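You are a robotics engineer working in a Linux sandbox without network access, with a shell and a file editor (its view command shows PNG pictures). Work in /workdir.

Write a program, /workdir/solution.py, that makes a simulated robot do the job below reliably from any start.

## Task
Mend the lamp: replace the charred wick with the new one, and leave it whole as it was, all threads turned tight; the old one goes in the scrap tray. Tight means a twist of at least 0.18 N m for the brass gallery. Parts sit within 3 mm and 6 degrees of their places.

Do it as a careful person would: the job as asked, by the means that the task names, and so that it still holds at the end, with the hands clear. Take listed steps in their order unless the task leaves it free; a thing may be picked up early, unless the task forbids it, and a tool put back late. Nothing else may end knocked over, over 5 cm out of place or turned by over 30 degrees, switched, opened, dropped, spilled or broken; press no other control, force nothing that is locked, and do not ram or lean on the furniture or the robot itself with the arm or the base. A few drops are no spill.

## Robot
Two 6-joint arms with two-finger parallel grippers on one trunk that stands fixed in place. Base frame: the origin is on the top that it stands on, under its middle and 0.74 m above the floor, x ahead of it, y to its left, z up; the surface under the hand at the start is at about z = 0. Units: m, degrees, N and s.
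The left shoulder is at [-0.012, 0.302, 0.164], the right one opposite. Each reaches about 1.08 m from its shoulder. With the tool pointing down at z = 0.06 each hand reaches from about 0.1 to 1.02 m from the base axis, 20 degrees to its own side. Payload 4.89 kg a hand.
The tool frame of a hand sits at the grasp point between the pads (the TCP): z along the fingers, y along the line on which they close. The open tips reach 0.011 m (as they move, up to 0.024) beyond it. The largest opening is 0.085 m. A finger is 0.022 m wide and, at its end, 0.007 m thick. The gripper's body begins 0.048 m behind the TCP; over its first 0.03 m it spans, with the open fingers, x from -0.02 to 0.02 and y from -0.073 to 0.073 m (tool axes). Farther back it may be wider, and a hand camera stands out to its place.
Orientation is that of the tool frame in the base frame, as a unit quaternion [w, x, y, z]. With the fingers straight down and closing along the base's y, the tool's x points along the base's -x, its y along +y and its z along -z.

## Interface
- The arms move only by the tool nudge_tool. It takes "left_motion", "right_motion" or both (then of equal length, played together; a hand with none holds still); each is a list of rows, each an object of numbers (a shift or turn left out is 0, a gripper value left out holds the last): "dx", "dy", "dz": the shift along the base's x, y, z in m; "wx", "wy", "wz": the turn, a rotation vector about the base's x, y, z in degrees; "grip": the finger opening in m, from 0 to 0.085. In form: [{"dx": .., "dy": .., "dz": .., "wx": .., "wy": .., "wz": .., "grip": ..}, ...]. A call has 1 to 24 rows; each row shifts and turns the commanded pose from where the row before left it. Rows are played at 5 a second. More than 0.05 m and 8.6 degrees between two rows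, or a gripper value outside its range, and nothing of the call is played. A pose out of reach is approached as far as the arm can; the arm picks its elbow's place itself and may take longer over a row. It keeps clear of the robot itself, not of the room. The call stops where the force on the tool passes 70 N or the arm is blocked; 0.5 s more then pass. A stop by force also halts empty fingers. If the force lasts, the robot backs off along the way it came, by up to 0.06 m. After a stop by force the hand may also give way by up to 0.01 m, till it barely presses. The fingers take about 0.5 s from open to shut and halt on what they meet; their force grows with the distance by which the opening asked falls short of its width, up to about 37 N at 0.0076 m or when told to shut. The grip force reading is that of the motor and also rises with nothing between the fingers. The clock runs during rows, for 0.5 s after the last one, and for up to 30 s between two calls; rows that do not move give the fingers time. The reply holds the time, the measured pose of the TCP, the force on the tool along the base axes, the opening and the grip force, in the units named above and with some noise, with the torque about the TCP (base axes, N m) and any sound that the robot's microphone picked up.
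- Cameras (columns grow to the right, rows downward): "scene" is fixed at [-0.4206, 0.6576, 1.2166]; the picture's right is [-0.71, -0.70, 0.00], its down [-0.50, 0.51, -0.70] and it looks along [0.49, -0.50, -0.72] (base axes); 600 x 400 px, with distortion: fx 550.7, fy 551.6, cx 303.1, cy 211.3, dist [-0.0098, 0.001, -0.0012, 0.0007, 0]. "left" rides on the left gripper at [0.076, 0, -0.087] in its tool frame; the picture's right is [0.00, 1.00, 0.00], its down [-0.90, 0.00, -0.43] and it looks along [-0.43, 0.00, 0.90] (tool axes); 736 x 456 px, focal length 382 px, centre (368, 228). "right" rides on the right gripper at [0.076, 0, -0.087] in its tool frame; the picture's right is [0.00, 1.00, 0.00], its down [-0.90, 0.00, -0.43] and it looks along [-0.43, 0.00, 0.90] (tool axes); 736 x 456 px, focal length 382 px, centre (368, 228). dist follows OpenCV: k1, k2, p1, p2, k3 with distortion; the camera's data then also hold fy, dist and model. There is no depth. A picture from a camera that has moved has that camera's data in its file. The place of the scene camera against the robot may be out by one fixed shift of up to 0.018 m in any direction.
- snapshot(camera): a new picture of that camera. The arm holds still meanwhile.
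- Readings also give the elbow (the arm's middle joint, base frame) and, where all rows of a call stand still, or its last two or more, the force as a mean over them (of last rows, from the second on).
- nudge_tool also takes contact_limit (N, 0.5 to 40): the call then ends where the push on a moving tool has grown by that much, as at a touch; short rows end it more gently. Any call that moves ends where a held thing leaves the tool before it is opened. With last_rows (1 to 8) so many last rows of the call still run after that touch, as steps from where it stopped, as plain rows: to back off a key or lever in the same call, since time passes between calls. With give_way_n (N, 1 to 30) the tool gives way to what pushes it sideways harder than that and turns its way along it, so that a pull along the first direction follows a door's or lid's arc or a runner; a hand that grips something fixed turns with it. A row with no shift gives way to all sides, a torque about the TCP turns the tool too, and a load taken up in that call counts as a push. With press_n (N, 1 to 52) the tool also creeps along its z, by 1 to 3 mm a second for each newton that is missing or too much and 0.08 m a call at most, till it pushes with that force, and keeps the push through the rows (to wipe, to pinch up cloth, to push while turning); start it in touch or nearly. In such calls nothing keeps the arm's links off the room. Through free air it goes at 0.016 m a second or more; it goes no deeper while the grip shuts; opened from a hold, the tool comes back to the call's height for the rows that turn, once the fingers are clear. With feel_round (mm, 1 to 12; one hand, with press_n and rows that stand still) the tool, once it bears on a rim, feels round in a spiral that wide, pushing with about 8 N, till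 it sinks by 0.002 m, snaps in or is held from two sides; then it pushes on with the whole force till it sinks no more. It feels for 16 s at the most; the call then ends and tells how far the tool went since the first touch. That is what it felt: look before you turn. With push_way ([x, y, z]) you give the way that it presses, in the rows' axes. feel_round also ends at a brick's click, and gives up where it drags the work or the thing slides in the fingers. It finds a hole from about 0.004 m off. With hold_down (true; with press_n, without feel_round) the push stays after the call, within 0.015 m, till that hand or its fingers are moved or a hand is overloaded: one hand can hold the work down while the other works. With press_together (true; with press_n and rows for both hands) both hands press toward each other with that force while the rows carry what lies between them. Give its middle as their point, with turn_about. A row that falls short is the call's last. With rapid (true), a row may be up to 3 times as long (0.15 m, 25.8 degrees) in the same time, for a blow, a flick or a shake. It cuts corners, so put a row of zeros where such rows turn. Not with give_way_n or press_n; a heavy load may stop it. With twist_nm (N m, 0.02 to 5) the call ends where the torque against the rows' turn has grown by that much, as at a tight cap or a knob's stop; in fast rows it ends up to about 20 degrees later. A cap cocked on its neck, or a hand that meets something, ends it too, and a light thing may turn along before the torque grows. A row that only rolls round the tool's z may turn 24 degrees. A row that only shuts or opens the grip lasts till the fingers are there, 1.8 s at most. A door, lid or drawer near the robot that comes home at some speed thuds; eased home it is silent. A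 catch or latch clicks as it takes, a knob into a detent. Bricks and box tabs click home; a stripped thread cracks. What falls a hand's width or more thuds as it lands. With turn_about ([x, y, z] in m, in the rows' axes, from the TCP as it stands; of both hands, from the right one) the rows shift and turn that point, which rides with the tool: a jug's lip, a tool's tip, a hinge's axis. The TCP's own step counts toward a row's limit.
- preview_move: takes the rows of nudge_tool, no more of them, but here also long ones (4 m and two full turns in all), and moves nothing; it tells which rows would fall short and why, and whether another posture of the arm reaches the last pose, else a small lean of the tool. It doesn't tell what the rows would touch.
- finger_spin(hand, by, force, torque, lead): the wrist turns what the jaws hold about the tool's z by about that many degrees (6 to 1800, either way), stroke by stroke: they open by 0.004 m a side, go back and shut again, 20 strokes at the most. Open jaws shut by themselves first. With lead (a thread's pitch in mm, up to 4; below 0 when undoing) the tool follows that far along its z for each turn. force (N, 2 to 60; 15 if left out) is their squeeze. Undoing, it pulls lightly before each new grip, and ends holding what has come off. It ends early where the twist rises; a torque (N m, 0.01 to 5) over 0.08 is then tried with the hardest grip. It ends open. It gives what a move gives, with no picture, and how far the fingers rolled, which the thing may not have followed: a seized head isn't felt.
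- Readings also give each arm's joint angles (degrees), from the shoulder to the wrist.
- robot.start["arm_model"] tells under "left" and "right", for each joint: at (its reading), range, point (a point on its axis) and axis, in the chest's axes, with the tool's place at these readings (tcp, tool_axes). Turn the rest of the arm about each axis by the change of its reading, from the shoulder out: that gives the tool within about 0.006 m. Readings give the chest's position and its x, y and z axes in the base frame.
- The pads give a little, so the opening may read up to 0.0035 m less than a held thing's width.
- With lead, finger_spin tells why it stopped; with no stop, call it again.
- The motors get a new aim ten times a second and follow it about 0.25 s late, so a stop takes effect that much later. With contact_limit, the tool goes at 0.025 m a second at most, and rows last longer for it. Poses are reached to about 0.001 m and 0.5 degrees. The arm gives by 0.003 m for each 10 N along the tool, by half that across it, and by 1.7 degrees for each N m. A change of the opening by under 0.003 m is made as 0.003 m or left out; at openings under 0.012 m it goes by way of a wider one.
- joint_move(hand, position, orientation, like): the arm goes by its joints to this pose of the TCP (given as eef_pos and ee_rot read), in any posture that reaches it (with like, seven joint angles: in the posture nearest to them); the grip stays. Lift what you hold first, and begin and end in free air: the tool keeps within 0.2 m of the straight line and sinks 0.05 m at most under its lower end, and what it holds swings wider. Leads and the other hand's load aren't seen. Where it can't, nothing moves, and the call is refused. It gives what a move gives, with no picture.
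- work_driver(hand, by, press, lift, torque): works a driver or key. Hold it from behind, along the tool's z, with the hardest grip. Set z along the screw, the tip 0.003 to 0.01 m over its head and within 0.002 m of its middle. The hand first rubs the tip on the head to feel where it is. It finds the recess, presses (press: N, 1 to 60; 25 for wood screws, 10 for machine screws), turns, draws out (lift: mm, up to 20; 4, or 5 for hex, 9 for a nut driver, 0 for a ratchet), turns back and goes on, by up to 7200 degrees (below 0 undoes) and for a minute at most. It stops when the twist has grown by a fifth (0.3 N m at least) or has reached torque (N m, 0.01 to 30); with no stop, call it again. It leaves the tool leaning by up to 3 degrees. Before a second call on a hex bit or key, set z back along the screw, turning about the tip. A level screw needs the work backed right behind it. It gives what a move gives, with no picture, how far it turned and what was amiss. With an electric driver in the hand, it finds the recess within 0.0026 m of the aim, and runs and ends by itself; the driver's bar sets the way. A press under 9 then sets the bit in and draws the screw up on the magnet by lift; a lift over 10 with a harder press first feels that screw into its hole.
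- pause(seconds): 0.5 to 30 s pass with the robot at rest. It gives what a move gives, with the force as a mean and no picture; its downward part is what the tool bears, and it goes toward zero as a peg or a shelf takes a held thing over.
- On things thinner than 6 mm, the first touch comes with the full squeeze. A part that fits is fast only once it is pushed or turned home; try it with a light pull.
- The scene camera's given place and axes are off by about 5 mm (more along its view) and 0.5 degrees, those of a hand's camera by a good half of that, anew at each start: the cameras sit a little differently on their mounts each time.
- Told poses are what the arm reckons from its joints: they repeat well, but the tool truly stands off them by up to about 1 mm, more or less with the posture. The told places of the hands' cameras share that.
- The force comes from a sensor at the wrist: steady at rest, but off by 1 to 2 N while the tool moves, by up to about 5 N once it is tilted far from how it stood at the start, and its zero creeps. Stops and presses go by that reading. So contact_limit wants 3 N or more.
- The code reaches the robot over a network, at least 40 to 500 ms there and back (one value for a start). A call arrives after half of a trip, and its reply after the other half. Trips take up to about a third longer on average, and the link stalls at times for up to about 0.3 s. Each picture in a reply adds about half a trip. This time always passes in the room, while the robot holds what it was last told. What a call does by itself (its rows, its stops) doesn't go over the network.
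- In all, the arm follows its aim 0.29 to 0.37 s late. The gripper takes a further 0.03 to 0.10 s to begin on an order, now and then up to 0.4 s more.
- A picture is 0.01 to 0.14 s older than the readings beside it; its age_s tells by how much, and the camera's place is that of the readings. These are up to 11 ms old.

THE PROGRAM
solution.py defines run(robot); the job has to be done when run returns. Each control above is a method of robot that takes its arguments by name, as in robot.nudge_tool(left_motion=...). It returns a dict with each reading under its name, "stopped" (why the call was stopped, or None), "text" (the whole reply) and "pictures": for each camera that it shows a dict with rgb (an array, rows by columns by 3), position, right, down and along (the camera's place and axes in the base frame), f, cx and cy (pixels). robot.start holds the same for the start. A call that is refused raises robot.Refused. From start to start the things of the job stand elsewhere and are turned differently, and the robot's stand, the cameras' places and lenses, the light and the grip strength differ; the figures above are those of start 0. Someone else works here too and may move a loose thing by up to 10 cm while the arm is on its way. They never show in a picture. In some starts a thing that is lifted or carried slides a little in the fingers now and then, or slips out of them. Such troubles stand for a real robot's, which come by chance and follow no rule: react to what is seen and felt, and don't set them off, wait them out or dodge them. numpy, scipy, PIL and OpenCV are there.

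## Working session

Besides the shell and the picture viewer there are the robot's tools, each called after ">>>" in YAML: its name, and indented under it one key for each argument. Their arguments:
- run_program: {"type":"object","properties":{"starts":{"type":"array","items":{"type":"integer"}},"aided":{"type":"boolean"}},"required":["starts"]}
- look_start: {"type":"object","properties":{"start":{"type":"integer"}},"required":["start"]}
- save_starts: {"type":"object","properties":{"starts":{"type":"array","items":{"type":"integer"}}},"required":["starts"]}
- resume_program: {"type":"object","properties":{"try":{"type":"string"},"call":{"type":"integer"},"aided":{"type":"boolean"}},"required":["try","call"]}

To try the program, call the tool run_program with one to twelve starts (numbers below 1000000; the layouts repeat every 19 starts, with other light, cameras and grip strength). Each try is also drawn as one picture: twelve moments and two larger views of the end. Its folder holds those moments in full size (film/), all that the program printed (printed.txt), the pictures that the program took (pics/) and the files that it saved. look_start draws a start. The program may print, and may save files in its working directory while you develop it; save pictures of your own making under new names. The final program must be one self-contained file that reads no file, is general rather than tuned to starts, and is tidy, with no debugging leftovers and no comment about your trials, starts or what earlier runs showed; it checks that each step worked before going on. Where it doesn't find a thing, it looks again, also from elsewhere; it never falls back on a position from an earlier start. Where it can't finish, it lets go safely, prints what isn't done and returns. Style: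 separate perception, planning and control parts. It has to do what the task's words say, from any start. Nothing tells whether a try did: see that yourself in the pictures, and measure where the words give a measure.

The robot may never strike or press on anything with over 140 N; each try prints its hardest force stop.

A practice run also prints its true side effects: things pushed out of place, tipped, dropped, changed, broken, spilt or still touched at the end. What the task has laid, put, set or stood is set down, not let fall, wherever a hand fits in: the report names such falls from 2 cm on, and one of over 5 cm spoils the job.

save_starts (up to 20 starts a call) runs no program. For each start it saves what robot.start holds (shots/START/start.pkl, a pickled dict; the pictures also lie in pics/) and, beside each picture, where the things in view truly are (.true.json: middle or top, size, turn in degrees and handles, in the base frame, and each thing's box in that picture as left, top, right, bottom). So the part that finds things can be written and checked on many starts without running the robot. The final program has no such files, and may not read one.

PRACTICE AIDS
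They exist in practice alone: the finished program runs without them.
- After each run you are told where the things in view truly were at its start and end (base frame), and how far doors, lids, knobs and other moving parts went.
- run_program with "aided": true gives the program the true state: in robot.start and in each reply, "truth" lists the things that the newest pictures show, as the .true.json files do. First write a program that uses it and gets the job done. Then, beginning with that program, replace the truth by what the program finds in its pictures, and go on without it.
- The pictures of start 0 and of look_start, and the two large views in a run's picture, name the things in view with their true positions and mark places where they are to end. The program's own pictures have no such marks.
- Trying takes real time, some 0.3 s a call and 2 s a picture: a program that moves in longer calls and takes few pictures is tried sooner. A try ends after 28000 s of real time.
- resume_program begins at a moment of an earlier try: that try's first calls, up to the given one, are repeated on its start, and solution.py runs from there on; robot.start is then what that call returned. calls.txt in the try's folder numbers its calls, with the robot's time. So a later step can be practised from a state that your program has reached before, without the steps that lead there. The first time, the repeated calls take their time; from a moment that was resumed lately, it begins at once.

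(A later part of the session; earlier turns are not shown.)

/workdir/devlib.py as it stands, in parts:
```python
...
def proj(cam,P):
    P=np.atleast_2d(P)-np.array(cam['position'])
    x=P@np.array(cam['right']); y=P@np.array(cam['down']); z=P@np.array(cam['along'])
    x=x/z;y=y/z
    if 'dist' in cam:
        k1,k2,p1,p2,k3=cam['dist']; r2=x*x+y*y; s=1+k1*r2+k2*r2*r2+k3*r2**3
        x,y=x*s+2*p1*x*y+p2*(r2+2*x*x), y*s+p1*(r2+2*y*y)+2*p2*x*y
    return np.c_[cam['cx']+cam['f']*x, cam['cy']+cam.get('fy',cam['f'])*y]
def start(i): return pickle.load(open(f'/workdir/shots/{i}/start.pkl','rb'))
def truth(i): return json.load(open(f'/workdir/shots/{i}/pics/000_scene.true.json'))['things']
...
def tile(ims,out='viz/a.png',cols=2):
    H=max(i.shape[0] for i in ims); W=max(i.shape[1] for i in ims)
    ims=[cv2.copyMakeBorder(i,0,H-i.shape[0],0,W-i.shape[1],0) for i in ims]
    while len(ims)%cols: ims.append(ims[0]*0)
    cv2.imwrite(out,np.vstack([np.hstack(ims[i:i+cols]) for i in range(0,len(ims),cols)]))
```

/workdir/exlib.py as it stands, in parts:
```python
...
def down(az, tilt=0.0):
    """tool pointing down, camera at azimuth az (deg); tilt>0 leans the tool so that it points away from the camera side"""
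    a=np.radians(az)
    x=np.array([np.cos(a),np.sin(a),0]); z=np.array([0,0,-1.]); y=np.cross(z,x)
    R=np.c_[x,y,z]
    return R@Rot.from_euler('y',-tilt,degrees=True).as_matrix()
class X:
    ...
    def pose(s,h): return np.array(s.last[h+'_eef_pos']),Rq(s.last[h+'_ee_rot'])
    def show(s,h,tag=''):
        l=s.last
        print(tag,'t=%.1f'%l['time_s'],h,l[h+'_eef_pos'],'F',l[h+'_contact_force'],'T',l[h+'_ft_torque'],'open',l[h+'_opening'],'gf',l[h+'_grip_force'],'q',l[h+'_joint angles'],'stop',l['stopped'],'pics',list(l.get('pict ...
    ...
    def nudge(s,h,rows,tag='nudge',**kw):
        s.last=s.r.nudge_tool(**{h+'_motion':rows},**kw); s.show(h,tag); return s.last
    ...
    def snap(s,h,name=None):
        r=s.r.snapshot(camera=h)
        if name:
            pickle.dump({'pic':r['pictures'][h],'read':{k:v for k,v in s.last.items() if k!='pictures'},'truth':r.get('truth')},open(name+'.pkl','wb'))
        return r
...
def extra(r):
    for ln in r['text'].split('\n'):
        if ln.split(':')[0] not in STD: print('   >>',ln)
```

```bash
cd /workdir; sed "s/\['left_mean force', 'right_mean force'\]//" runs/009_start11/printed.txt | grep -v ^grip | cut -c1-170 | paste - - | cut -c1-260
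```

```text
nudge t=351.4 [0.1499, -0.0006, 0.1253] F [0.1, 0.0, -0.7] T [0.01, 0.0, -0.02] op 0.0648 0.1 q7 -167.2  []	nudge t=358.8 [0.1493, 0.0, 0.1246] F [-5.1, -3.4, 13.4] T [-0.06, 0.0, 0.02] op 0.054 44.5 q7 132.5  
     [('lery', [0.15, 0.0], -134.0, 0, 0.088), ('font', [0.15, 0.0], -92.0, 0, 0.0)]	nudge t=364.2 [0.1503, -0.0001, 0.1195] F [0.2, -0.2, -1.0] T [0.04, 0.01, -0.02] op 0.0652 0.1 q7 -167.9  []
nudge t=370.4 [0.1495, 0.0001, 0.1181] F [-1.2, 1.1, 12.2] T [-0.08, 0.1, 0.04] op 0.0536 44.9 q7 132.4  	     [('lery', [0.15, 0.0], -74.0, 0, 0.086), ('font', [0.15, 0.0], -92.0, 0, 0.0)]
nudge t=375.7 [0.1493, -0.0006, 0.1133] F [-0.2, -0.3, -0.8] T [0.06, 0.01, 0.0] op 0.0656 0.1 q7 -167.7  []	nudge t=380.5 [0.1498, -0.0011, 0.1104] F [-4.0, -10.6, 21.2] T [-0.09, 0.09, 0.03] op 0.0532 42.5 q7 -47.8  
     [('lery', [0.15, -0.001], 162.0, 0, 0.086), ('font', [0.15, -0.001], -92.0, 0, 0.0)]	nudge t=382.3 [0.1497, -0.0011, 0.1103] F [-3.4, -9.9, 18.6] T [-0.09, 0.1, 0.05] op 0.0532 42.6 q7 -39.9  
     [('lery', [0.15, -0.001], 154.0, 0, 0.086), ('font', [0.15, -0.001], -92.0, 0, 0.0)]	nudge t=384.1 [0.1496, -0.001, 0.1102] F [-3.4, -9.7, 18.6] T [-0.1, 0.06, 0.06] op 0.0532 42.3 q7 -31.9  
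     [('lery', [0.15, -0.001], 146.0, 0, 0.086), ('font', [0.15, -0.001], -92.0, 0, 0.0)]	nudge t=385.8 [0.1495, -0.0009, 0.1102] F [-3.7, -10.8, 21.2] T [-0.02, 0.08, 0.03] op 0.0532 42.7 q7 -23.7  
     [('lery', [0.15, 0.0], 138.0, 0, 0.086), ('font', [0.15, -0.001], -92.0, 0, 0.0)]	nudge t=387.6 [0.1495, -0.0009, 0.1101] F [-3.0, -6.0, 17.9] T [-0.11, 0.09, 0.05] op 0.0532 43.0 q7 -15.8  
     [('lery', [0.15, 0.0], 130.0, 0, 0.086), ('font', [0.15, 0.0], -92.0, 0, 0.0)]	nudge t=389.4 [0.1494, -0.0009, 0.1101] F [-7.0, -5.9, 20.7] T [-0.16, 0.05, 0.07] op 0.0532 42.5 q7 -7.9  
     [('lery', [0.15, 0.0], 122.0, 0, 0.086), ('font', [0.15, 0.0], -92.0, 0, 0.0)]	nudge t=391.2 [0.1494, -0.0008, 0.11] F [-6.5, -5.4, 18.3] T [-0.07, 0.05, 0.12] op 0.0532 42.1 q7 0.0  
     [('lery', [0.15, 0.0], 114.0, 0, 0.086), ('font', [0.15, 0.0], -92.0, 0, 0.0)]	nudge t=392.9 [0.1493, -0.0008, 0.11] F [-6.2, -5.6, 18.1] T [-0.08, 0.07, 0.22] op 0.0532 42.7 q7 8.0  
     [('lery', [0.15, 0.0], 106.0, 0, 0.085), ('font', [0.15, 0.0], -92.0, 0, 0.0)]	nudge t=394.7 [0.1492, -0.0008, 0.1099] F [-6.8, -5.8, 21.0] T [-0.18, 0.04, 0.31] op 0.0532 42.7 q7 16.0  
     [('lery', [0.15, 0.0], 98.0, 0, 0.085), ('font', [0.15, 0.0], -92.0, 0, 0.0)]	nudge t=396.5 [0.1493, -0.0003, 0.1096] F [-6.5, -6.4, 21.5] T [-0.1, 0.04, 0.6] op 0.0532 43.1 q7 23.4  
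     [('lery', [0.15, 0.0], 91.0, 0, 0.085), ('font', [0.15, 0.0], -93.0, 0, 0.0)]	nudge t=398.2 [0.1505, 0.0009, 0.1061] F [-2.6, -3.1, 19.8] T [-0.09, 0.07, 0.34] op 0.0536 44.2 q7 31.7  
     [('lery', [0.15, 0.0], 88.0, 0, 0.085), ('font', [0.15, 0.0], -96.0, 0, 0.0)]	nudge t=400.0 [0.1513, 0.0002, 0.1054] F [0.6, -3.1, 17.5] T [-0.18, 0.07, 0.85] op 0.054 44.9 q7 39.0  
     [('lery', [0.15, 0.0], 84.0, 0, 0.085), ('font', [0.15, 0.0], -100.0, 0, 0.0)]	nudge t=401.8 [0.1517, -0.0002, 0.1054] F [2.6, -7.1, 20.6] T [-0.12, 0.1, 0.71] op 0.054 45.0 q7 47.1  
     [('lery', [0.149, -0.001], 79.0, 0, 0.085), ('font', [0.149, -0.001], -104.0, 0, 0.0)]	nudge t=403.6 [0.1516, -0.001, 0.1054] F [3.7, -8.4, 20.4] T [-0.08, 0.15, 0.53] op 0.0536 44.1 q7 55.3  
     [('lery', [0.147, -0.001], 76.0, 0, 0.085), ('font', [0.147, -0.001], -108.0, 0, 0.0)]	nudge t=405.4 [0.1513, -0.0015, 0.1057] F [3.7, -12.0, 21.3] T [0.0, 0.23, 0.48] op 0.0528 41.8 q7 63.5  
     [('lery', [0.145, -0.001], 72.0, 0, 0.085), ('font', [0.145, -0.001], -111.0, 0, 0.0)]	
```

```bash
cd /workdir; cat > ex9.py <<'EOF'
def run(robot):
    x=X(robot); h='right'
    p,R=x.pose(h); cmd=p.copy()
    def mv(d,n=1,still=0,tag='',**kw):
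        nonlocal cmd
        d=np.array(d,float); cmd=cmd+d
        x.last=robot.nudge_tool(right_motion=[dict(dx=d[0]/n,dy=d[1]/n,dz=d[2]/n)]*n+[{}]*still,**kw)
        q,Q=x.pose(h)
        print(tag,np.round(d*1000,1),'err',np.round((q-cmd)*1000,1),'rot',np.round(np.degrees(Rot.from_matrix(Q@R.T).as_rotvec()),2),'t',x.last['time_s'],x.last[h+'_contact_force'])
    mv(np.array([0.3,-0.1,0.3])-cmd,6)
    mv([0,0,0],1,2)
    mv([0,0,-0.1],3)
    mv([0,0,0],1,2)
    for i in range(3): mv([0,0,-0.01],2)
    for i in range(4): mv([0.0003,0,0],1)
    for i in range(5): mv([-0.0003,0,0],1)
    for i in range(4): mv([0,0.0003,0],1)
    for i in range(5): mv([0,-0.0003,0],1)
    for i in range(3): mv([0,0,-0.003],2)
    for i in range(3): mv([0,0,-0.003],2,contact_limit=3)
    for i in range(2): mv([0,0,0.01],2)
    for i in range(2): mv([0.03,0,0],2)
    for i in range(2): mv([-0.03,0,0],2)
    for i in range(2): mv([0,0.03,0],2)
    for i in range(2): mv([0,-0.03,0],2)
EOF
cat exlib.py ex9.py > solution.py
```

```text
(no output)
```

>>> run_program:
  starts: [11]

```text
start 11: the program ran to its end; ended at 46 s after 41 calls; force stops 0; side effects: none; picture: runs/010_start11/film.png
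truly, at the start (base frame, m): new wick middle [0.243, 0.173, 0.018], turned 95.0 degrees; glass chimney middle [0.15, 0.0, 0.178], turned -90.0 degrees; green shade middle [0.15, 0.0, 0.159], turned -90.0 degrees; scrap tray top [0.087, -0.211, 0.004], turned -125.0 degrees; leaflet middle [0.457, 0.213, 0.133], turned -102.0 degrees
truly, at the end (base frame, m): new wick middle [0.243, 0.173, 0.018], turned 95.0 degrees; glass chimney middle [0.15, 0.0, 0.178], turned -90.0 degrees; green shade middle [0.15, 0.0, 0.159], turned -90.0 degrees; scrap tray top [0.087, -0.211, 0.004], turned -125.0 degrees; oil lamp font middle [0.15, 0.0, 0.065], turned -90.0 degrees; scrap tray middle [0.087, -0.211, 0.013], turned -125.0 degrees; leaflet middle [0.457, 0.213, 0.133], turned -102.0 degrees
 [0.5 0.1 0.1] rot [0. 0. 0.] t 11.5 [-0.1, 0.1, 0.0]
 [0.3 0.  0. ] err [0.2 0.1 0.1] rot [0. 0. 0.] t 12.5 [-0.1, 0.3, 0.1]
 [0.3 0.  0. ] err [-0.1  0.1  0.1] rot [0. 0. 0.] t 13.5 [-0.2, 0.1, 0.0]
 [-0.3  0.   0. ] err [0.2 0.1 0.1] rot [0. 0. 0.] t 14.5 [-0.2, 0.1, 0.2]
 [-0.3  0.   0. ] err [0.5 0.1 0.1] rot [0. 0. 0.] t 15.4 [-0.2, 0.1, 0.4]
 [-0.3  0.   0. ] err [0.8 0.1 0.1] rot [0. 0. 0.] t 16.4 [-0.2, 0.3, 0.0]
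 [-0.3  0.   0. ] err [-0.1  0.1  0. ] rot [0. 0. 0.] t 17.4 [-0.2, -0.1, 0.0]
 [-0.3  0.   0. ] err [0.2 0.1 0. ] rot [0. 0. 0.] t 18.4 [0.2, 0.0, 0.0]
 [0.  0.3 0. ] err [ 0.2 -0.2  0. ] rot [0. 0. 0.] t 19.3 [0.1, 0.1, 0.0]
 [0.  0.3 0. ] err [ 0.2 -0.5  0. ] rot [0. 0. 0.] t 20.3 [0.1, 0.1, 0.0]
 [0.  0.3 0. ] err [0.3 0.1 0. ] rot [0. 0. 0.] t 21.3 [0.2, -0.1, 0.0]
 [0.  0.3 0. ] err [ 0.3 -0.2  0. ] rot [0. 0. 0.] t 22.2 [0.3, -0.2, -0.1]
 [ 0.  -0.3  0. ] err [0.3 0.1 0. ] rot [0. 0. 0.] t 23.2 [0.2, -0.3, 0.1]
 [ 0.  -0.3  0. ] err [0.3 0.4 0. ] rot [0. 0. 0.] t 24.2 [0.2, -0.3, 0.1]
 [ 0.  -0.3  0. ] err [ 0.4 -0.4  0.1] rot [0. 0. 0.] t 25.2 [0.2, -0.2, 0.2]
 [ 0.  -0.3  0. ] err [ 0.4 -0.1  0.2] rot [0. 0. 0.] t 26.1 [0.2, -0.2, 0.1]
 [ 0.  -0.3  0. ] err [0.4 0.2 0.2] rot [0. 0. 0.] t 27.1 [-0.1, 0.0, 0.2]
 [ 0.  0. -3.] err [0.2 0.5 0.1] rot [0. 0. 0.] t 28.3 [0.6, 0.0, 0.4]
 [ 0.  0. -3.] err [0.1 0.3 0.1] rot [0. 0. 0.] t 29.5 [0.2, -0.2, 0.4]
 [ 0.  0. -3.] err [0.3 0.2 0. ] rot [0. 0. 0.] t 30.6 [0.1, 0.0, 0.0]
 [ 0.  0. -3.] err [0.4 0.3 0.3] rot [0. 0. 0.] t 31.8 [0.3, -0.1, 0.0]
 [ 0.  0. -3.] err [0.  0.3 0. ] rot [0. 0. 0.] t 33.0 [-0.1, -0.2, 0.3]
 [ 0.  0. -3.] err [0.2 0.3 0.3] rot [0. 0. 0.] t 34.2 [0.2, -0.1, 0.3]
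 [ 0.  0. 10.] err [0.1 0.2 0.2] rot [0. 0. 0.] t 35.3 [0.0, -0.2, -0.6]
 [ 0.  0. 10.] err [0.3 0.4 0.1] rot [0. 0. 0.] t 36.5 [0.1, -0.2, -0.5]
 [30.  0.  0.] err [0.  0.1 0. ] rot [0.   0.11 0.  ] t 37.7 [-0.2, 0.1, 0.1]
 [30.  0.  0.] err [0.1 0.4 0.5] rot [0.   0.11 0.  ] t 38.9 [-0.3, -0.1, -0.3]
 [-30.   0.   0.] err [ 0.2 -0.1 -0.3] rot [ 0.   -0.11 -0.  ] t 40.0 [0.4, 0.0, -0.2]
 [-30.   0.   0.] err [ 0.1 -0.3 -0.2] rot [ 0.   -0.11 -0.  ] t 41.2 [0.5, -0.1, -0.3]
 [ 0. 30.  0.] err [ 0.1 -0.3  0.1] rot [-0.11  0.    0.  ] t 42.4 [0.4, -0.4, -0.1]
 [ 0. 30.  0.] err [-0.2 -0.2  0.3] rot [-0.11  0.    0.  ] t 43.6 [0.0, -0.6, -0.1]
 [  0. -30.   0.] err [0.  0.2 0. ] rot [0.11 0.   0.  ] t 44.7 [0.2, 0.2, -0.4]
 [  0. -30.   0.] err [ 0.   0.3 -0.1] rot [0.11 0.   0.  ] t 45.9 [0.3, 0.2, 0.0]
```

```bash
cd /workdir; head -22 runs/010_start11/printed.txt
```

```text
 [-228.7   86.8  -54.8] err [ 0.  -0.5 -0.2] rot [-0.11 -0.23 -0.  ] t 1.9 [0.5, -0.2, 0.2]
 [0. 0. 0.] err [ 0.3 -0.6  0. ] rot [0. 0. 0.] t 3.3 [0.6, -0.3, -0.2]
 [   0.    0. -100.] err [0.  0.  0.3] rot [-0.11  0.11  0.  ] t 4.7 [0.0, -0.1, 0.1]
 [0. 0. 0.] err [-0.1  0.   0.4] rot [0. 0. 0.] t 6.1 [0.1, 0.0, 0.3]
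 [  0.   0. -10.] err [-0.4 -0.2  0.1] rot [0. 0. 0.] t 7.2 [0.2, 0.1, 0.3]
 [  0.   0. -10.] err [-0.1  0.   0. ] rot [-0.11  0.    0.  ] t 8.4 [0.3, 0.0, 0.2]
 [  0.   0. -10.] err [0.  0.1 0.3] rot [0. 0. 0.] t 9.6 [0.5, -0.1, 0.1]
 [0.3 0.  0. ] err [-0.3  0.   0. ] rot [0. 0. 0.] t 10.6 [0.0, -0.1, 0.3]
 [0.3 0.  0. ] err [0.5 0.1 0.1] rot [0. 0. 0.] t 11.5 [-0.1, 0.1, 0.0]
 [0.3 0.  0. ] err [0.2 0.1 0.1] rot [0. 0. 0.] t 12.5 [-0.1, 0.3, 0.1]
 [0.3 0.  0. ] err [-0.1  0.1  0.1] rot [0. 0. 0.] t 13.5 [-0.2, 0.1, 0.0]
 [-0.3  0.   0. ] err [0.2 0.1 0.1] rot [0. 0. 0.] t 14.5 [-0.2, 0.1, 0.2]
 [-0.3  0.   0. ] err [0.5 0.1 0.1] rot [0. 0. 0.] t 15.4 [-0.2, 0.1, 0.4]
 [-0.3  0.   0. ] err [0.8 0.1 0.1] rot [0. 0. 0.] t 16.4 [-0.2, 0.3, 0.0]
 [-0.3  0.   0. ] err [-0.1  0.1  0. ] rot [0. 0. 0.] t 17.4 [-0.2, -0.1, 0.0]
 [-0.3  0.   0. ] err [0.2 0.1 0. ] rot [0. 0. 0.] t 18.4 [0.2, 0.0, 0.0]
 [0.  0.3 0. ] err [ 0.2 -0.2  0. ] rot [0. 0. 0.] t 19.3 [0.1, 0.1, 0.0]
 [0.  0.3 0. ] err [ 0.2 -0.5  0. ] rot [0. 0. 0.] t 20.3 [0.1, 0.1, 0.0]
 [0.  0.3 0. ] err [0.3 0.1 0. ] rot [0. 0. 0.] t 21.3 [0.2, -0.1, 0.0]
 [0.  0.3 0. ] err [ 0.3 -0.2  0. ] rot [0. 0. 0.] t 22.2 [0.3, -0.2, -0.1]
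 [ 0.  -0.3  0. ] err [0.3 0.1 0. ] rot [0. 0. 0.] t 23.2 [0.2, -0.3, 0.1]
 [ 0.  -0.3  0. ] err [0.3 0.4 0. ] rot [0. 0. 0.] t 24.2 [0.2, -0.3, 0.1]
```

```bash
cd /workdir; cat >> devlib.py <<'EOF'
def top_rect(cam,z=0,x0=-0.25,x1=0.8,y0=-0.85,y1=0.85,s=300):
    Y,X=np.meshgrid(np.arange(y1,y0,-1/s),np.arange(x1,x0,-1/s))
    P=np.stack([X,Y,X*0+z],-1)
    px=proj(cam,P.reshape(-1,3)).reshape(*X.shape,2).astype(np.float32)
    im=cv2.remap(np.ascontiguousarray(cam['rgb'][:,:,::-1]),px[...,0]-.5,px[...,1]-.5,cv2.INTER_LINEAR)
    ov=im.copy()
    for x in np.arange(np.ceil(x0*10),x1*10):
        r=int((x1-x/10)*s); cv2.line(ov,(0,r),(im.shape[1],r),(0,255,255),1); cv2.putText(ov,'%d'%x,(0,r),0,0.4,(0,255,255)); cv2.putText(im,'%d'%x,(0,r),0,0.4,(0,255,255))
    for y in np.arange(np.ceil(y0*10),y1*10):
        c=int((y1-y/10)*s); cv2.line(ov,(c,0),(c,im.shape[0]),(0,255,255),1); cv2.putText(ov,'%d'%y,(c,10),0,0.4,(0,255,255)); cv2.putText(im,'%d'%y,(c,10),0,0.4,(0,255,255))
    return cv2.addWeighted(im,0.75,ov,0.25,0)
EOF
python3 -c "
from devlib import *
tile([top_rect(start(i)['pictures']['scene']) for i in [0,1,2,4,5,8,9,13,16]],cols=3)
# leaflet corners
ims=[]
for i,cn in [(2,'left'),(3,'right'),(16,'scene'),(10,'scene')]:
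    t=[t for t in truth(i) if t['name']=='leaflet'][0]; c=start(i)['pictures'][cn]
    a=np.radians(t['yaw']); u=np.array([np.cos(a),np.sin(a),0]); v=np.array([-u[1],u[0],0]); C=np.array(t['centre'])*[1,1,0]
    P=np.array([C+su*0.21*u+sv*0.0965*v+[0,0,z] for su,sv,z in[(-1,-1,0),(1,-1,0),(1,1,0.265),(-1,1,0.265)]])
    im=np.ascontiguousarray(c['rgb'][:,:,::-1]); cv2.polylines(im,[proj(c,P).astype(np.int32)],True,(0,0,255))
    for su in(-1,1): cv2.circle(im,tuple(proj(c,C+su*0.21*u+0.0965*v)[0].astype(int)),3,(0,255,255))
    ims.append(im)
tile(ims,'viz/b.png')
"
```

```text
(no output)
```

View /workdir/viz/a.png

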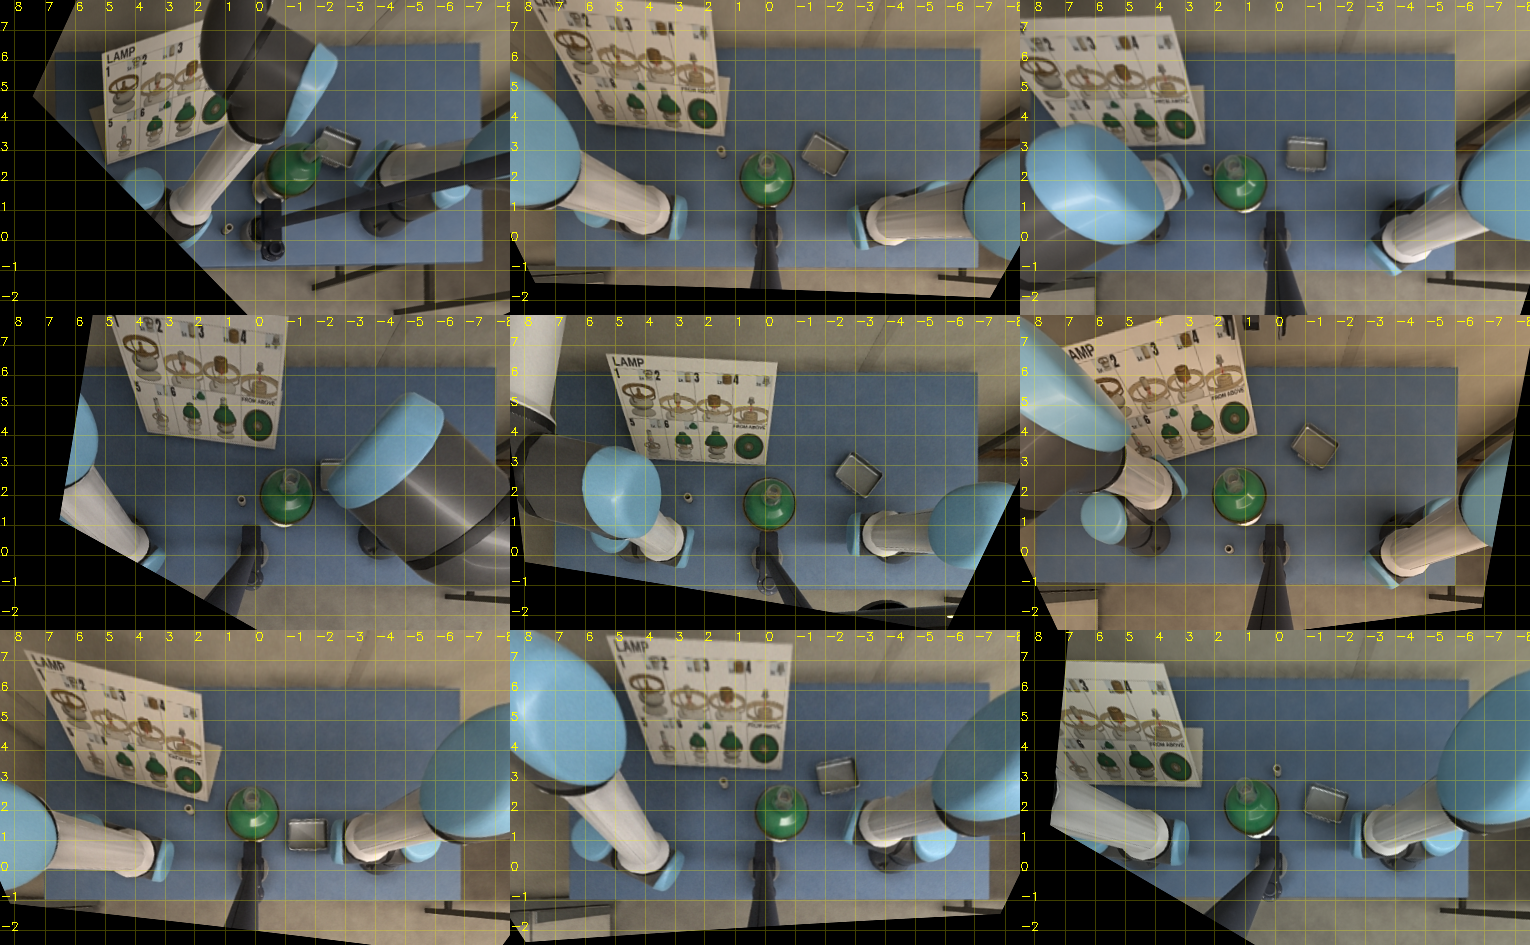

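View /workdir/viz/b.png

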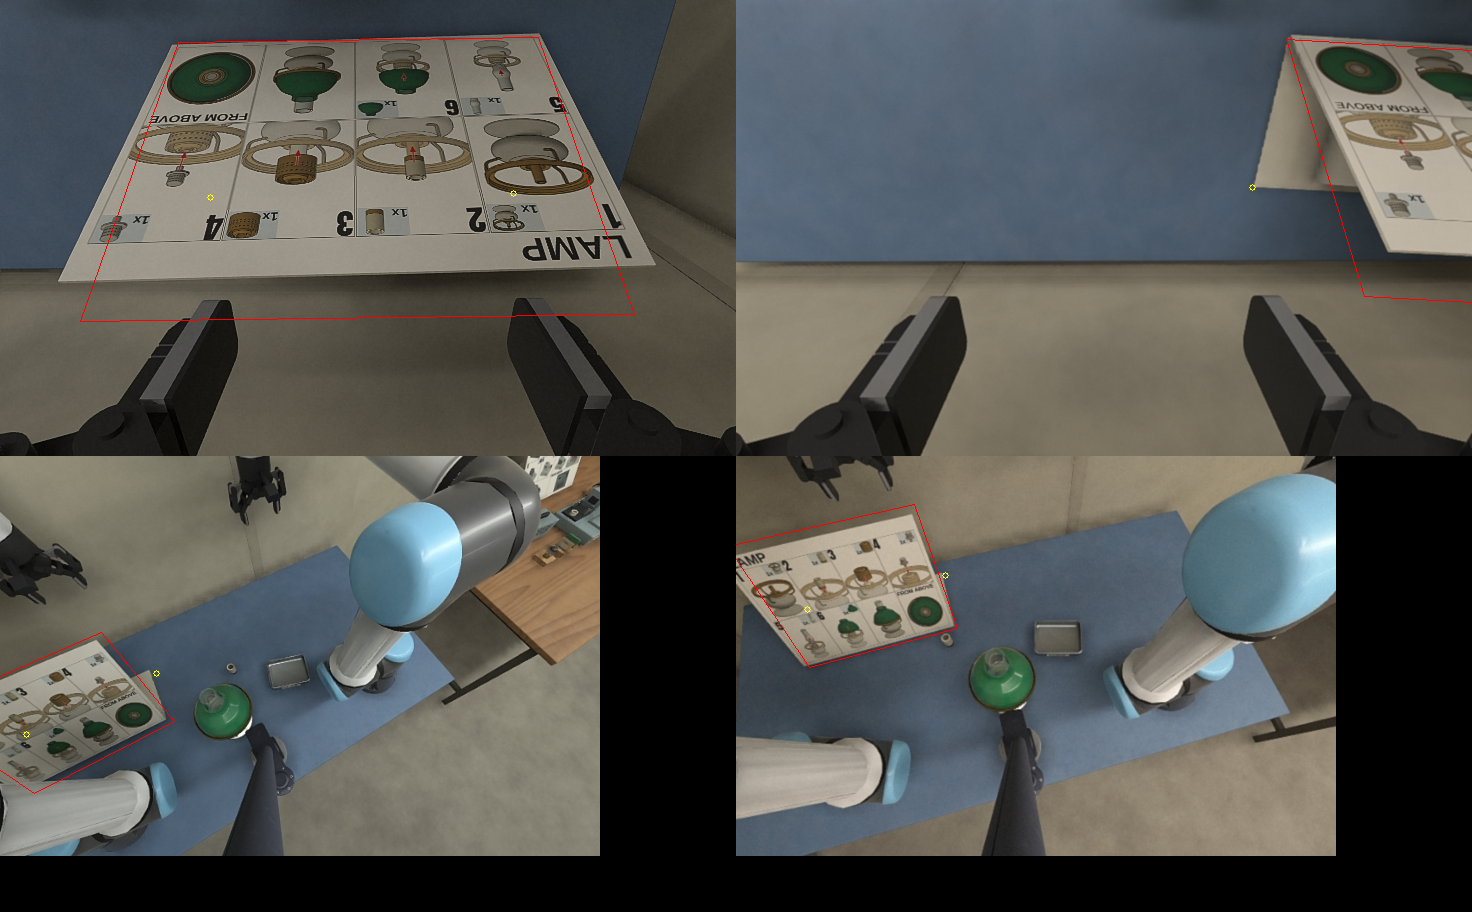

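```bash
cd /workdir; python3 -c "
from devlib import *
c=start(2)['pictures']['left']; t=[t for t in truth(2) if t['name']=='leaflet'][0]
a=np.radians(t['yaw']); u=np.array([np.cos(a),np.sin(a),0]); v=np.array([-u[1],u[0],0])
for px in[(60,281),(655,265)]:
    d=c['along']+c['right']*(px[0]-368)/c['f']+c['down']*(px[1]-228)/c['f']; P=c['position']+d*(0.265-c['position'][2])/d[2]-t['centre']; print(P@u,P@v)
"
cat > ex10.py <<'EOF'
class Y(X):
    def rows(s,h,p,R,grip=None,step=0.04,astep=8.0):
        p0,R0=s.cmd[h]
        if R is None: R=R0
        d=np.array(p)-p0; w=np.degrees(Rot.from_matrix(R@R0.T).as_rotvec())
        n=int(max(1,np.ceil(np.linalg.norm(d)/step),np.ceil(np.linalg.norm(w)/astep)))
        row=dict(zip(('dx','dy','dz','wx','wy','wz'),map(float,np.r_[d,w]/n)))
        if grip is not None: row['grip']=grip
        s.cmd[h]=(np.array(p,float),R)
        return [dict(row) for _ in range(n)]
    def go(s,h,p,R=None,grip=None,step=0.04,tag=None,**kw):
        rows=s.rows(h,p,R,grip,step)
        for i in range(0,len(rows),24):
            s.last=s.r.nudge_tool(**{h+'_motion':rows[i:i+24]},**kw)
            if s.last['stopped']:
                s.cmd[h]=(np.r_[p[:2],s.pose(h)[0][2]],s.cmd[h][1]); break
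        return s.last
    def grip(s,h,g): s.last=s.r.nudge_tool(**{h+'_motion':[{'grip':g}]})
def font(r): return [t['centre'][:2] for t in r['truth'] if t['name']=='oil lamp font']
def trial(x,h,L,zseat,zfree,name,offs):
    for o in offs:
        for ax in (0,1):
            d=np.zeros(3); d[ax]=o/1000
            x.go(h,L+d+[0,0,zfree])
            r=x.go(h,L+d+[0,0,zseat-0.003],contact_limit=3,step=0.002)
            p=x.pose(h)[0]
            print(name,'xy'[ax],o,'at',np.round((p-L-[0,0,zseat])*1000,1),r[h+'_contact_force'],bool(r['stopped']),font(r))
            x.go(h,L+d+[0,0,zfree],step=0.01)
def park(x,h,L,P,z,zup):
    x.go(h,L+[0,0,zup]); x.go(h,P+[0,0,zup]); x.go(h,P+[0,0,z+0.008]); x.go(h,P+[0,0,z-0.004],contact_limit=3,step=0.002)
    w=x.last[h+'_opening']; x.grip(h,min(0.085,w+0.02)); x.go(h,P+[0,0,zup],grip=0.075); x.go(h,L+[0,0,zup])
def run(robot):
    x=Y(robot); L=np.array([0.15,0.0,0]); h='right'; D=down(-90)
    x.go(h,[0.25,-0.15,0.40],D); x.go(h,L+[0,0,0.30]); x.go(h,L+[0,0,0.208],step=0.02); x.grip(h,0)
    trial(x,h,L,0.208,0.222,'shade',[1,-1,2,-2,3,-3])
    x.go(h,L+[0,0,0.222])
    park(x,h,L,np.array([0.42,-0.34,0]),0.093,0.36)
    x.go(h,L+[0,0,0.232],step=0.02); x.grip(h,0)
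    trial(x,h,L,0.232,0.257,'chim',[0.5,-0.5,1,-1,1.5,-1.5,2.5,-2.5])
    x.go(h,L+[0,0,0.257])
    park(x,h,L,np.array([0.45,-0.16,0]),0.122,0.30)
    x.go(h,L+[0,0,0.18],grip=0.04); x.go(h,L+[0,0,0.1595],step=0.01); x.grip(h,0)
    trial(x,h,L,0.1595,0.176,'thim',[0.5,-0.5,1,-1,1.5,-1.5,2.5,-2.5])
    x.go(h,L+[0,0,0.176])
    park(x,h,L,np.array([0.29,-0.22,0]),0.0415,0.20)
    x.go(h,L+[0,0,0.122],step=0.02)
    x.nudge(h,[{'wz':-19}]*10)
    for k in range(4):
        x.grip(h,0)
        x.nudge(h,[{'dz':-0.001}]+[{'wz':20}]*16+[{'dz':0.001}]); print(font(x.last),[t['yaw'] for t in x.last['truth'] if t['name']=='oil lamp font'])
        if k<3:
            x.grip(h,0.066); x.nudge(h,[{'wz':-20}]*16+[{'dz':0.0018}]); L0=1
    p,R=x.cmd[h]; x.cmd[h]=(p+[0,0,0.0054],Rot.from_euler('z',130,degrees=True).as_matrix()@R)
    z=x.pose(h)[0][2]
    x.go(h,L+[0,0,0.175],step=0.005); x.go(h,L+[0,0,0.175],D)
    trial(x,h,L,z,0.175,'gal',[0.5,-0.5,1,-1,1.5,-1.5,2.5,-2.5])
    x.go(h,L+[0,0,0.175])
    park(x,h,L,np.array([0.30,-0.09,0]),0.037,0.20)
    x.go(h,L+[0,0,0.18],grip=0.045); x.go(h,L+[0,0,0.13],step=0.01); x.grip(h,0)
    trial(x,h,L,0.13,0.179,'wick',[0.5,-0.5,1,-1,1.5,-1.5,2.5,-2.5])
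EOF
cat exlib.py ex10.py > solution.py
```

```text
0.21253164726302964 0.059901640275304924
-0.21214090176439726 0.05293653484479061
```

>>> run_program:
  starts: [11]
  aided: true

```text
start 11: the program ran to its end; ended at 514 s after 294 calls; force stops 0; side effects: oil old is still touched; picture: runs/011_start11/film.png
truly, at the start (base frame, m): new wick middle [0.243, 0.173, 0.018], turned 95.0 degrees; glass chimney middle [0.15, 0.0, 0.178], turned -90.0 degrees; green shade middle [0.15, 0.0, 0.159], turned -90.0 degrees; scrap tray top [0.087, -0.211, 0.004], turned -125.0 degrees; leaflet middle [0.457, 0.213, 0.133], turned -102.0 degrees
truly, at the end (base frame, m): new wick middle [0.243, 0.173, 0.018], turned 95.0 degrees; glass chimney middle [0.449, -0.16, 0.068], turned -90.0 degrees; green shade middle [0.449, -0.16, 0.044], turned -90.0 degrees; brass gallery middle [0.3, -0.09, 0.021], turned -19.0 degrees; charred wick middle [0.15, -0.006, 0.152], turned -91.0 degrees; scrap tray top [0.087, -0.211, 0.004], turned -125.0 degrees; oil lamp font middle [0.15, -0.002, 0.065], turned -90.0 degrees; scrap tray middle [0.087, -0.211, 0.013], turned -125.0 degrees; leaflet middle [0.457, 0.213, 0.133], turned -102.0 degrees
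[[0.15, -0.001]] [-90.0]
nudge t=279.8 [0.1501, 0.0004, 0.1275] F [-0.1, -0.2, -0.8] T [0.02, -0.01, -0.01] op 0.066 0.1 q7 159.8  []
nudge t=286.0 [0.1502, 0.0002, 0.1284] F [0.0, -0.4, 2.3] T [0.0, 0.05, 0.0] op 0.0536 44.7 q7 -160.4  []
[[0.15, -0.001]] [-90.0]
gal x 0.5 at [0.7 0.3 5.4] [0.1, 0.1, -0.3] True [[0.15, -0.001]]
gal y 0.5 at [-0.1  1.  16.4] [-0.1, 0.0, 0.1] True [[0.15, -0.001]]
gal x -0.5 at [0.  0.1 5. ] [-0.2, -0.2, -1.4] True [[0.15, -0.001]]
gal y -0.5 at [ 0.1 -0.4  4.1] [-0.8, -1.0, -2.1] True [[0.15, -0.001]]
gal x 1 at [ 1.2  0.8 16.3] [-0.3, -0.5, -0.1] True [[0.15, -0.001]]
gal y 1 at [ 0.3  1.2 16.2] [-0.4, 0.0, 0.1] True [[0.15, -0.001]]
gal x -1 at [-0.7  0.2 16.1] [-0.4, -0.1, -0.1] True [[0.15, -0.001]]
gal y -1 at [ 0.4 -1.5 -0.2] [-0.2, -2.6, -2.4] True [[0.15, -0.001]]
gal x 1.5 at [ 1.1 -0.1  5.1] [-0.8, -0.6, -0.9] True [[0.15, 0.0]]
gal y 1.5 at [ 0.2  2.1 16.5] [-0.2, -0.3, -0.1] True [[0.15, 0.0]]
gal x -1.5 at [-1.1 -0.  16.6] [-0.2, -0.2, 0.1] True [[0.15, 0.0]]
gal y -1.5 at [-0.1 -1.5  0. ] [0.5, 0.4, -3.3] True [[0.15, -0.001]]
gal x 2.5 at [ 2.6  0.7 16.6] [-0.2, 0.0, -0.2] True [[0.15, -0.002]]
gal y 2.5 at [-0.4  2.4 16.6] [0.1, -0.1, 0.0] True [[0.15, -0.002]]
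gal x -2.5 at [-2.3  0.5 16.6] [-0.1, -0.9, 0.2] True [[0.15, -0.002]]
gal y -2.5 at [-0.3 -2.9  0. ] [0.0, 0.5, -3.4] True [[0.15, -0.002]]
wick x 0.5 at [ 0.3  0.3 -0.2] [-0.2, 0.3, -0.2] True [[0.15, -0.002]]
wick y 0.5 at [ 0.2  0.3 -0.3] [-0.1, 0.3, 0.1] True [[0.15, -0.002]]
wick x -0.5 at [-0.6 -0.4 29.7] [0.2, 0.6, -1.2] True [[0.15, -0.002]]
wick y -0.5 at [ 0.  -0.3 29.5] [-0.2, 1.1, -1.2] True [[0.15, -0.002]]
wick x 1 at [ 0.9  0.1 43.4] [-0.7, 0.3, -0.6] True [[0.15, -0.002]]
wick y 1 at [ 0.2  0.9 -0.4] [0.0, 0.3, -0.3] True [[0.15, -0.002]]
wick x -1 at [-0.8  0.4 -0.4] [0.3, 0.0, -0.5] True [[0.15, -0.002]]
wick y -1 at [-0.1 -0.4 42.7] [-0.6, 1.4, -1.6] True [[0.15, -0.002]]
wick x 1.5 at [ 1.2  0.3 43.4] [-0.4, 0.2, -0.4] True [[0.15, -0.002]]
wick y 1.5 at [-0.1  1.3 42.8] [-0.2, -0.3, -1.2] True [[0.15, -0.002]]
wick x -1.5 at [-1.   0.6 21.2] [0.5, 0.1, -1.3] True [[0.15, -0.002]]
wick y -1.5 at [ 0.1 -0.7 43.1] [-0.3, 0.6, -1.0] True [[0.15, -0.002]]
wick x 2.5 at [ 3.  -0.  44.8] [0.1, 0.1, 0.0] True [[0.15, -0.002]]
wick y 2.5 at [ 0.1  2.1 43.6] [0.3, 0.0, -0.4] True [[0.15, -0.002]]
wick x -2.5 at [-1.7  0.2 43.4] [0.3, -0.1, -0.8] True [[0.15, -0.002]]
wick y -2.5 at [ 0.4 -1.6 44. ] [-0.1, 0.1, -0.4] True [[0.15, -0.002]]
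```

```bash
cd /workdir; head -58 runs/011_start11/printed.txt | cut -c1-120
```

```text
shade x 1 at [0.9 0.1 0.9] [-0.1, -0.1, -2.3] True [[0.15, 0.0]]
shade y 1 at [0.2 1.5 0.9] [0.1, -0.3, -2.7] True [[0.15, 0.0]]
shade x -1 at [-1.3  0.   0.8] [0.2, 0.0, -2.5] True [[0.15, 0.0]]
shade y -1 at [-0.2 -1.   0.9] [0.0, -0.1, -2.2] True [[0.15, 0.0]]
shade x 2 at [1.8 0.1 0.9] [-0.1, -0.1, -2.8] True [[0.15, 0.0]]
shade y 2 at [0.2 2.6 7.4] [0.0, -0.3, -2.8] True [[0.15, 0.0]]
shade x -2 at [-2.2  0.4  1. ] [0.3, 0.1, -2.1] True [[0.15, 0.0]]
shade y -2 at [ 0.3 -2.   1. ] [0.0, -0.2, -2.0] True [[0.15, 0.0]]
shade x 3 at [3.3 0.6 7.8] [-0.1, 0.0, -2.6] True [[0.15, 0.0]]
shade y 3 at [0.5 3.2 7.6] [0.7, -0.4, -2.3] True [[0.15, 0.0]]
shade x -3 at [-2.8  0.4  6.9] [0.2, 0.0, -2.6] True [[0.15, 0.0]]
shade y -3 at [ 0.2 -2.5  7.1] [0.3, -0.2, -2.9] True [[0.15, 0.0]]
chim x 0.5 at [ 1.   0.3 12.2] [0.2, 0.1, -1.3] True [[0.15, 0.0]]
chim y 0.5 at [-0.2  0.7 15.3] [0.1, 0.0, -2.5] True [[0.15, 0.0]]
chim x -0.5 at [-0.1 -0.  15.4] [-0.1, -0.1, -2.0] True [[0.15, 0.0]]
chim y -0.5 at [ 0.   0.2 15.3] [-0.2, -0.1, -2.6] True [[0.15, 0.0]]
chim x 1 at [ 0.8  0.3 15.2] [0.0, -0.3, -2.5] True [[0.15, 0.0]]
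chim y 1 at [-0.1  1.2 15.3] [0.0, 0.0, -2.4] True [[0.15, 0.0]]
chim x -1 at [-1.1  0.4 15.4] [-0.1, -0.3, -2.2] True [[0.15, 0.0]]
chim y -1 at [-0.3 -0.8 15.4] [-0.1, -0.5, -2.5] True [[0.15, 0.0]]
chim x 1.5 at [ 2.   0.1 15.2] [-0.1, -0.1, -2.9] True [[0.15, 0.0]]
chim y 1.5 at [ 0.1  1.7 15.3] [-0.4, 0.3, -2.6] True [[0.15, 0.0]]
chim x -1.5 at [-1.   0.2 15.3] [0.1, -0.1, -2.7] True [[0.15, 0.0]]
chim y -1.5 at [-0.4 -1.1 15.3] [-0.2, -0.2, -1.9] True [[0.15, 0.0]]
chim x 2.5 at [ 2.4  0.4 21.1] [-0.8, -0.2, -3.4] True [[0.15, 0.0]]
chim y 2.5 at [-0.2  1.8 21.2] [0.0, 0.0, -4.2] True [[0.15, 0.0]]
chim x -2.5 at [-1.8  0.  15.2] [-0.2, 0.0, -1.4] True [[0.15, 0.0]]
chim y -2.5 at [ 0.3 -2.2 15.4] [0.0, -0.3, -2.5] True [[0.15, 0.0]]
thim x 0.5 at [ 0.2  0.1 -0.2] [0.1, 0.1, 0.6] True [[0.15, 0.0]]
thim y 0.5 at [0.3 0.2 0.9] [0.1, 0.4, 0.4] True [[0.15, 0.0]]
thim x -0.5 at [-0.1  0.1  1.1] [-0.1, 0.1, 0.7] True [[0.15, 0.0]]
thim y -0.5 at [-0.4 -0.4  0.8] [0.0, 0.2, 0.3] True [[0.15, 0.0]]
thim x 1 at [ 0.4  0.3 10.9] [-0.7, -0.1, -0.8] True [[0.15, 0.0]]
thim y 1 at [ 0.2  1.  11.2] [-0.1, -0.1, 0.5] True [[0.15, 0.0]]
thim x -1 at [-0.6  0.1  0.9] [0.0, -0.3, 0.3] True [[0.15, 0.0]]
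thim y -1 at [ 0.  -0.5 11.2] [-0.2, 0.1, -0.7] True [[0.15, 0.0]]
thim x 1.5 at [ 1.5  0.4 12. ] [-0.8, 0.0, -0.2] True [[0.15, 0.0]]
thim y 1.5 at [-0.3  1.1 11.4] [0.2, -0.4, 0.3] True [[0.15, 0.0]]
thim x -1.5 at [-1.   0.4 11.7] [-0.1, 0.0, -0.8] True [[0.15, 0.0]]
thim y -1.5 at [-0.2 -1.  11.3] [0.1, 0.6, -0.1] True [[0.15, 0.0]]
thim x 2.5 at [ 3.  -0.2 12.9] [-0.2, 0.1, 0.4] True [[0.15, 0.0]]
thim y 2.5 at [ 0.2  2.5 12.5] [-0.1, -0.7, -0.3] True [[0.15, 0.0]]
thim x -2.5 at [-1.7  0.1 11.7] [2.6, 0.4, 0.8] True [[0.15, 0.0]]
thim y -2.5 at [ 0.1 -1.7 12.2] [-0.6, 0.5, 0.1] True [[0.15, 0.0]]
nudge t=244.0 [0.1503, -0.0001, 0.1215] F [0.1, 0.2, -0.1] T [-0.01, 0.02, 0.0] op 0.0752 0.0 q7 159.8  []
nudge t=250.1 [0.1497, -0.0003, 0.1238] F [-1.1, -1.2, 5.2] T [-0.06, 0.02, -0.05] op 0.054 44.6 q7 -160.7  []
[[0.15, 0.0]] [-90.0]
nudge t=255.9 [0.1504, 0.0003, 0.124] F [-0.2, 0.5, -0.6] T [-0.05, -0.03, 0.02] op 0.066 0.1 q7 159.4  []
nudge t=262.1 [0.15, -0.0, 0.126] F [-1.5, -1.1, 5.0] T [0.0, 0.0, -0.05] op 0.0532 45.4 q7 -160.3  []
[[0.15, 0.0]] [-90.0]
nudge t=267.9 [0.1501, 0.0002, 0.1257] F [0.1, 0.3, -0.6] T [-0.01, 0.02, 0.0] op 0.0668 0.1 q7 159.6  []
nudge t=274.1 [0.15, -0.0004, 0.1276] F [-0.9, -1.5, 4.2] T [0.01, 0.02, -0.04] op 0.0536 45.1 q7 -160.3  []
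[[0.15, -0.001]] [-90.0]
nudge t=279.8 [0.1501, 0.0004, 0.1275] F [-0.1, -0.2, -0.8] T [0.02, -0.01, -0.01] op 0.066 0.1 q7 159.8  []
nudge t=286.0 [0.1502, 0.0002, 0.1284] F [0.0, -0.4, 2.3] T [0.0, 0.05, 0.0] op 0.0536 44.7 q7 -160.4  []
[[0.15, -0.001]] [-90.0]
gal x 0.5 at [0.7 0.3 5.4] [0.1, 0.1, -0.3] True [[0.15, -0.001]]
gal y 0.5 at [-0.1  1.  16.4] [-0.1, 0.0, 0.1] True [[0.15, -0.001]]
```

```bash
cd /workdir; ls runs/011_start11/film; sed -n 38,56p runs/011_start11/calls.txt | paste -s; python3 -c "
import cv2; im=cv2.imread('runs/011_start11/film.png'); print(im.shape)"
```

```text
00_0s.png
01_24s.png
02_50s.png
03_79s.png
04_101s.png
05_126s.png
06_159s.png
07_198s.png
08_246s.png
09_335s.png
10_415s.png
11_514s.png
38 57.6 s nudge_tool	39 59.5 s nudge_tool	40 60.5 s nudge_tool	41 61.5 s nudge_tool	42 62.7 s nudge_tool	43 65.7 s nudge_tool	44 67.9 s nudge_tool	45 70.0 s nudge_tool	46 71.6 s nudge_tool	47 73.8 s nudge_tool	48 76.8 s nudge_tool	49 79.0 s nudge_tool	50 81.0 s nudge_tool	51 81.9 s nudge_tool	52 84.4 s nudge_tool	53 85.6 s nudge_tool	54 86.5 s nudge_tool	55 88.6 s nudge_tool	56 89.5 s nudge_tool
(1000, 1280, 3)
```

View /workdir/runs/011_start11/film.png

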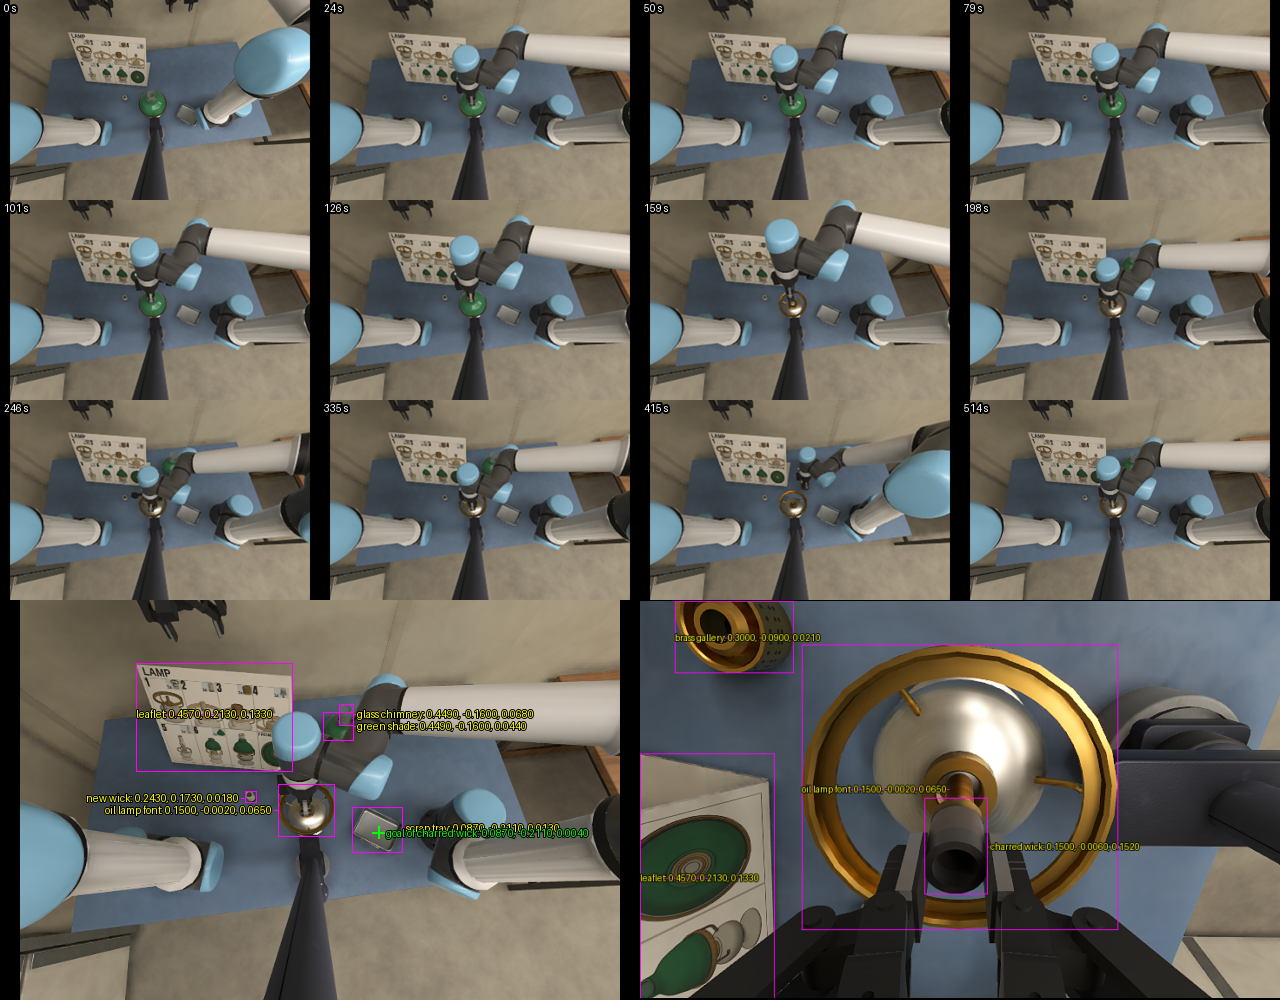

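```bash
cd /workdir; cat > ex11.py <<'EOF'
def tg(r,names=('green shade',)):
    print('    ',[(t['name'][-4:],t['centre'][:2],t['yaw'],t['tilt'],t['foot_top_z'][0]) for t in r['truth'] if t['name'] in names])
def run(robot):
    x=X(robot); h='right'
    x.show(h); tg(x.last)
    for i in range(14):
        x.nudge(h,[{'dz':0.01}]); tg(x.last)
        if x.last['stopped']: extra(x.last); x.snap(h,'slip'); break
    x.nudge(h,[{}]*4); tg(x.last)
EOF
cat exlib.py ex11.py > solution.py
```

```text
(no output)
```

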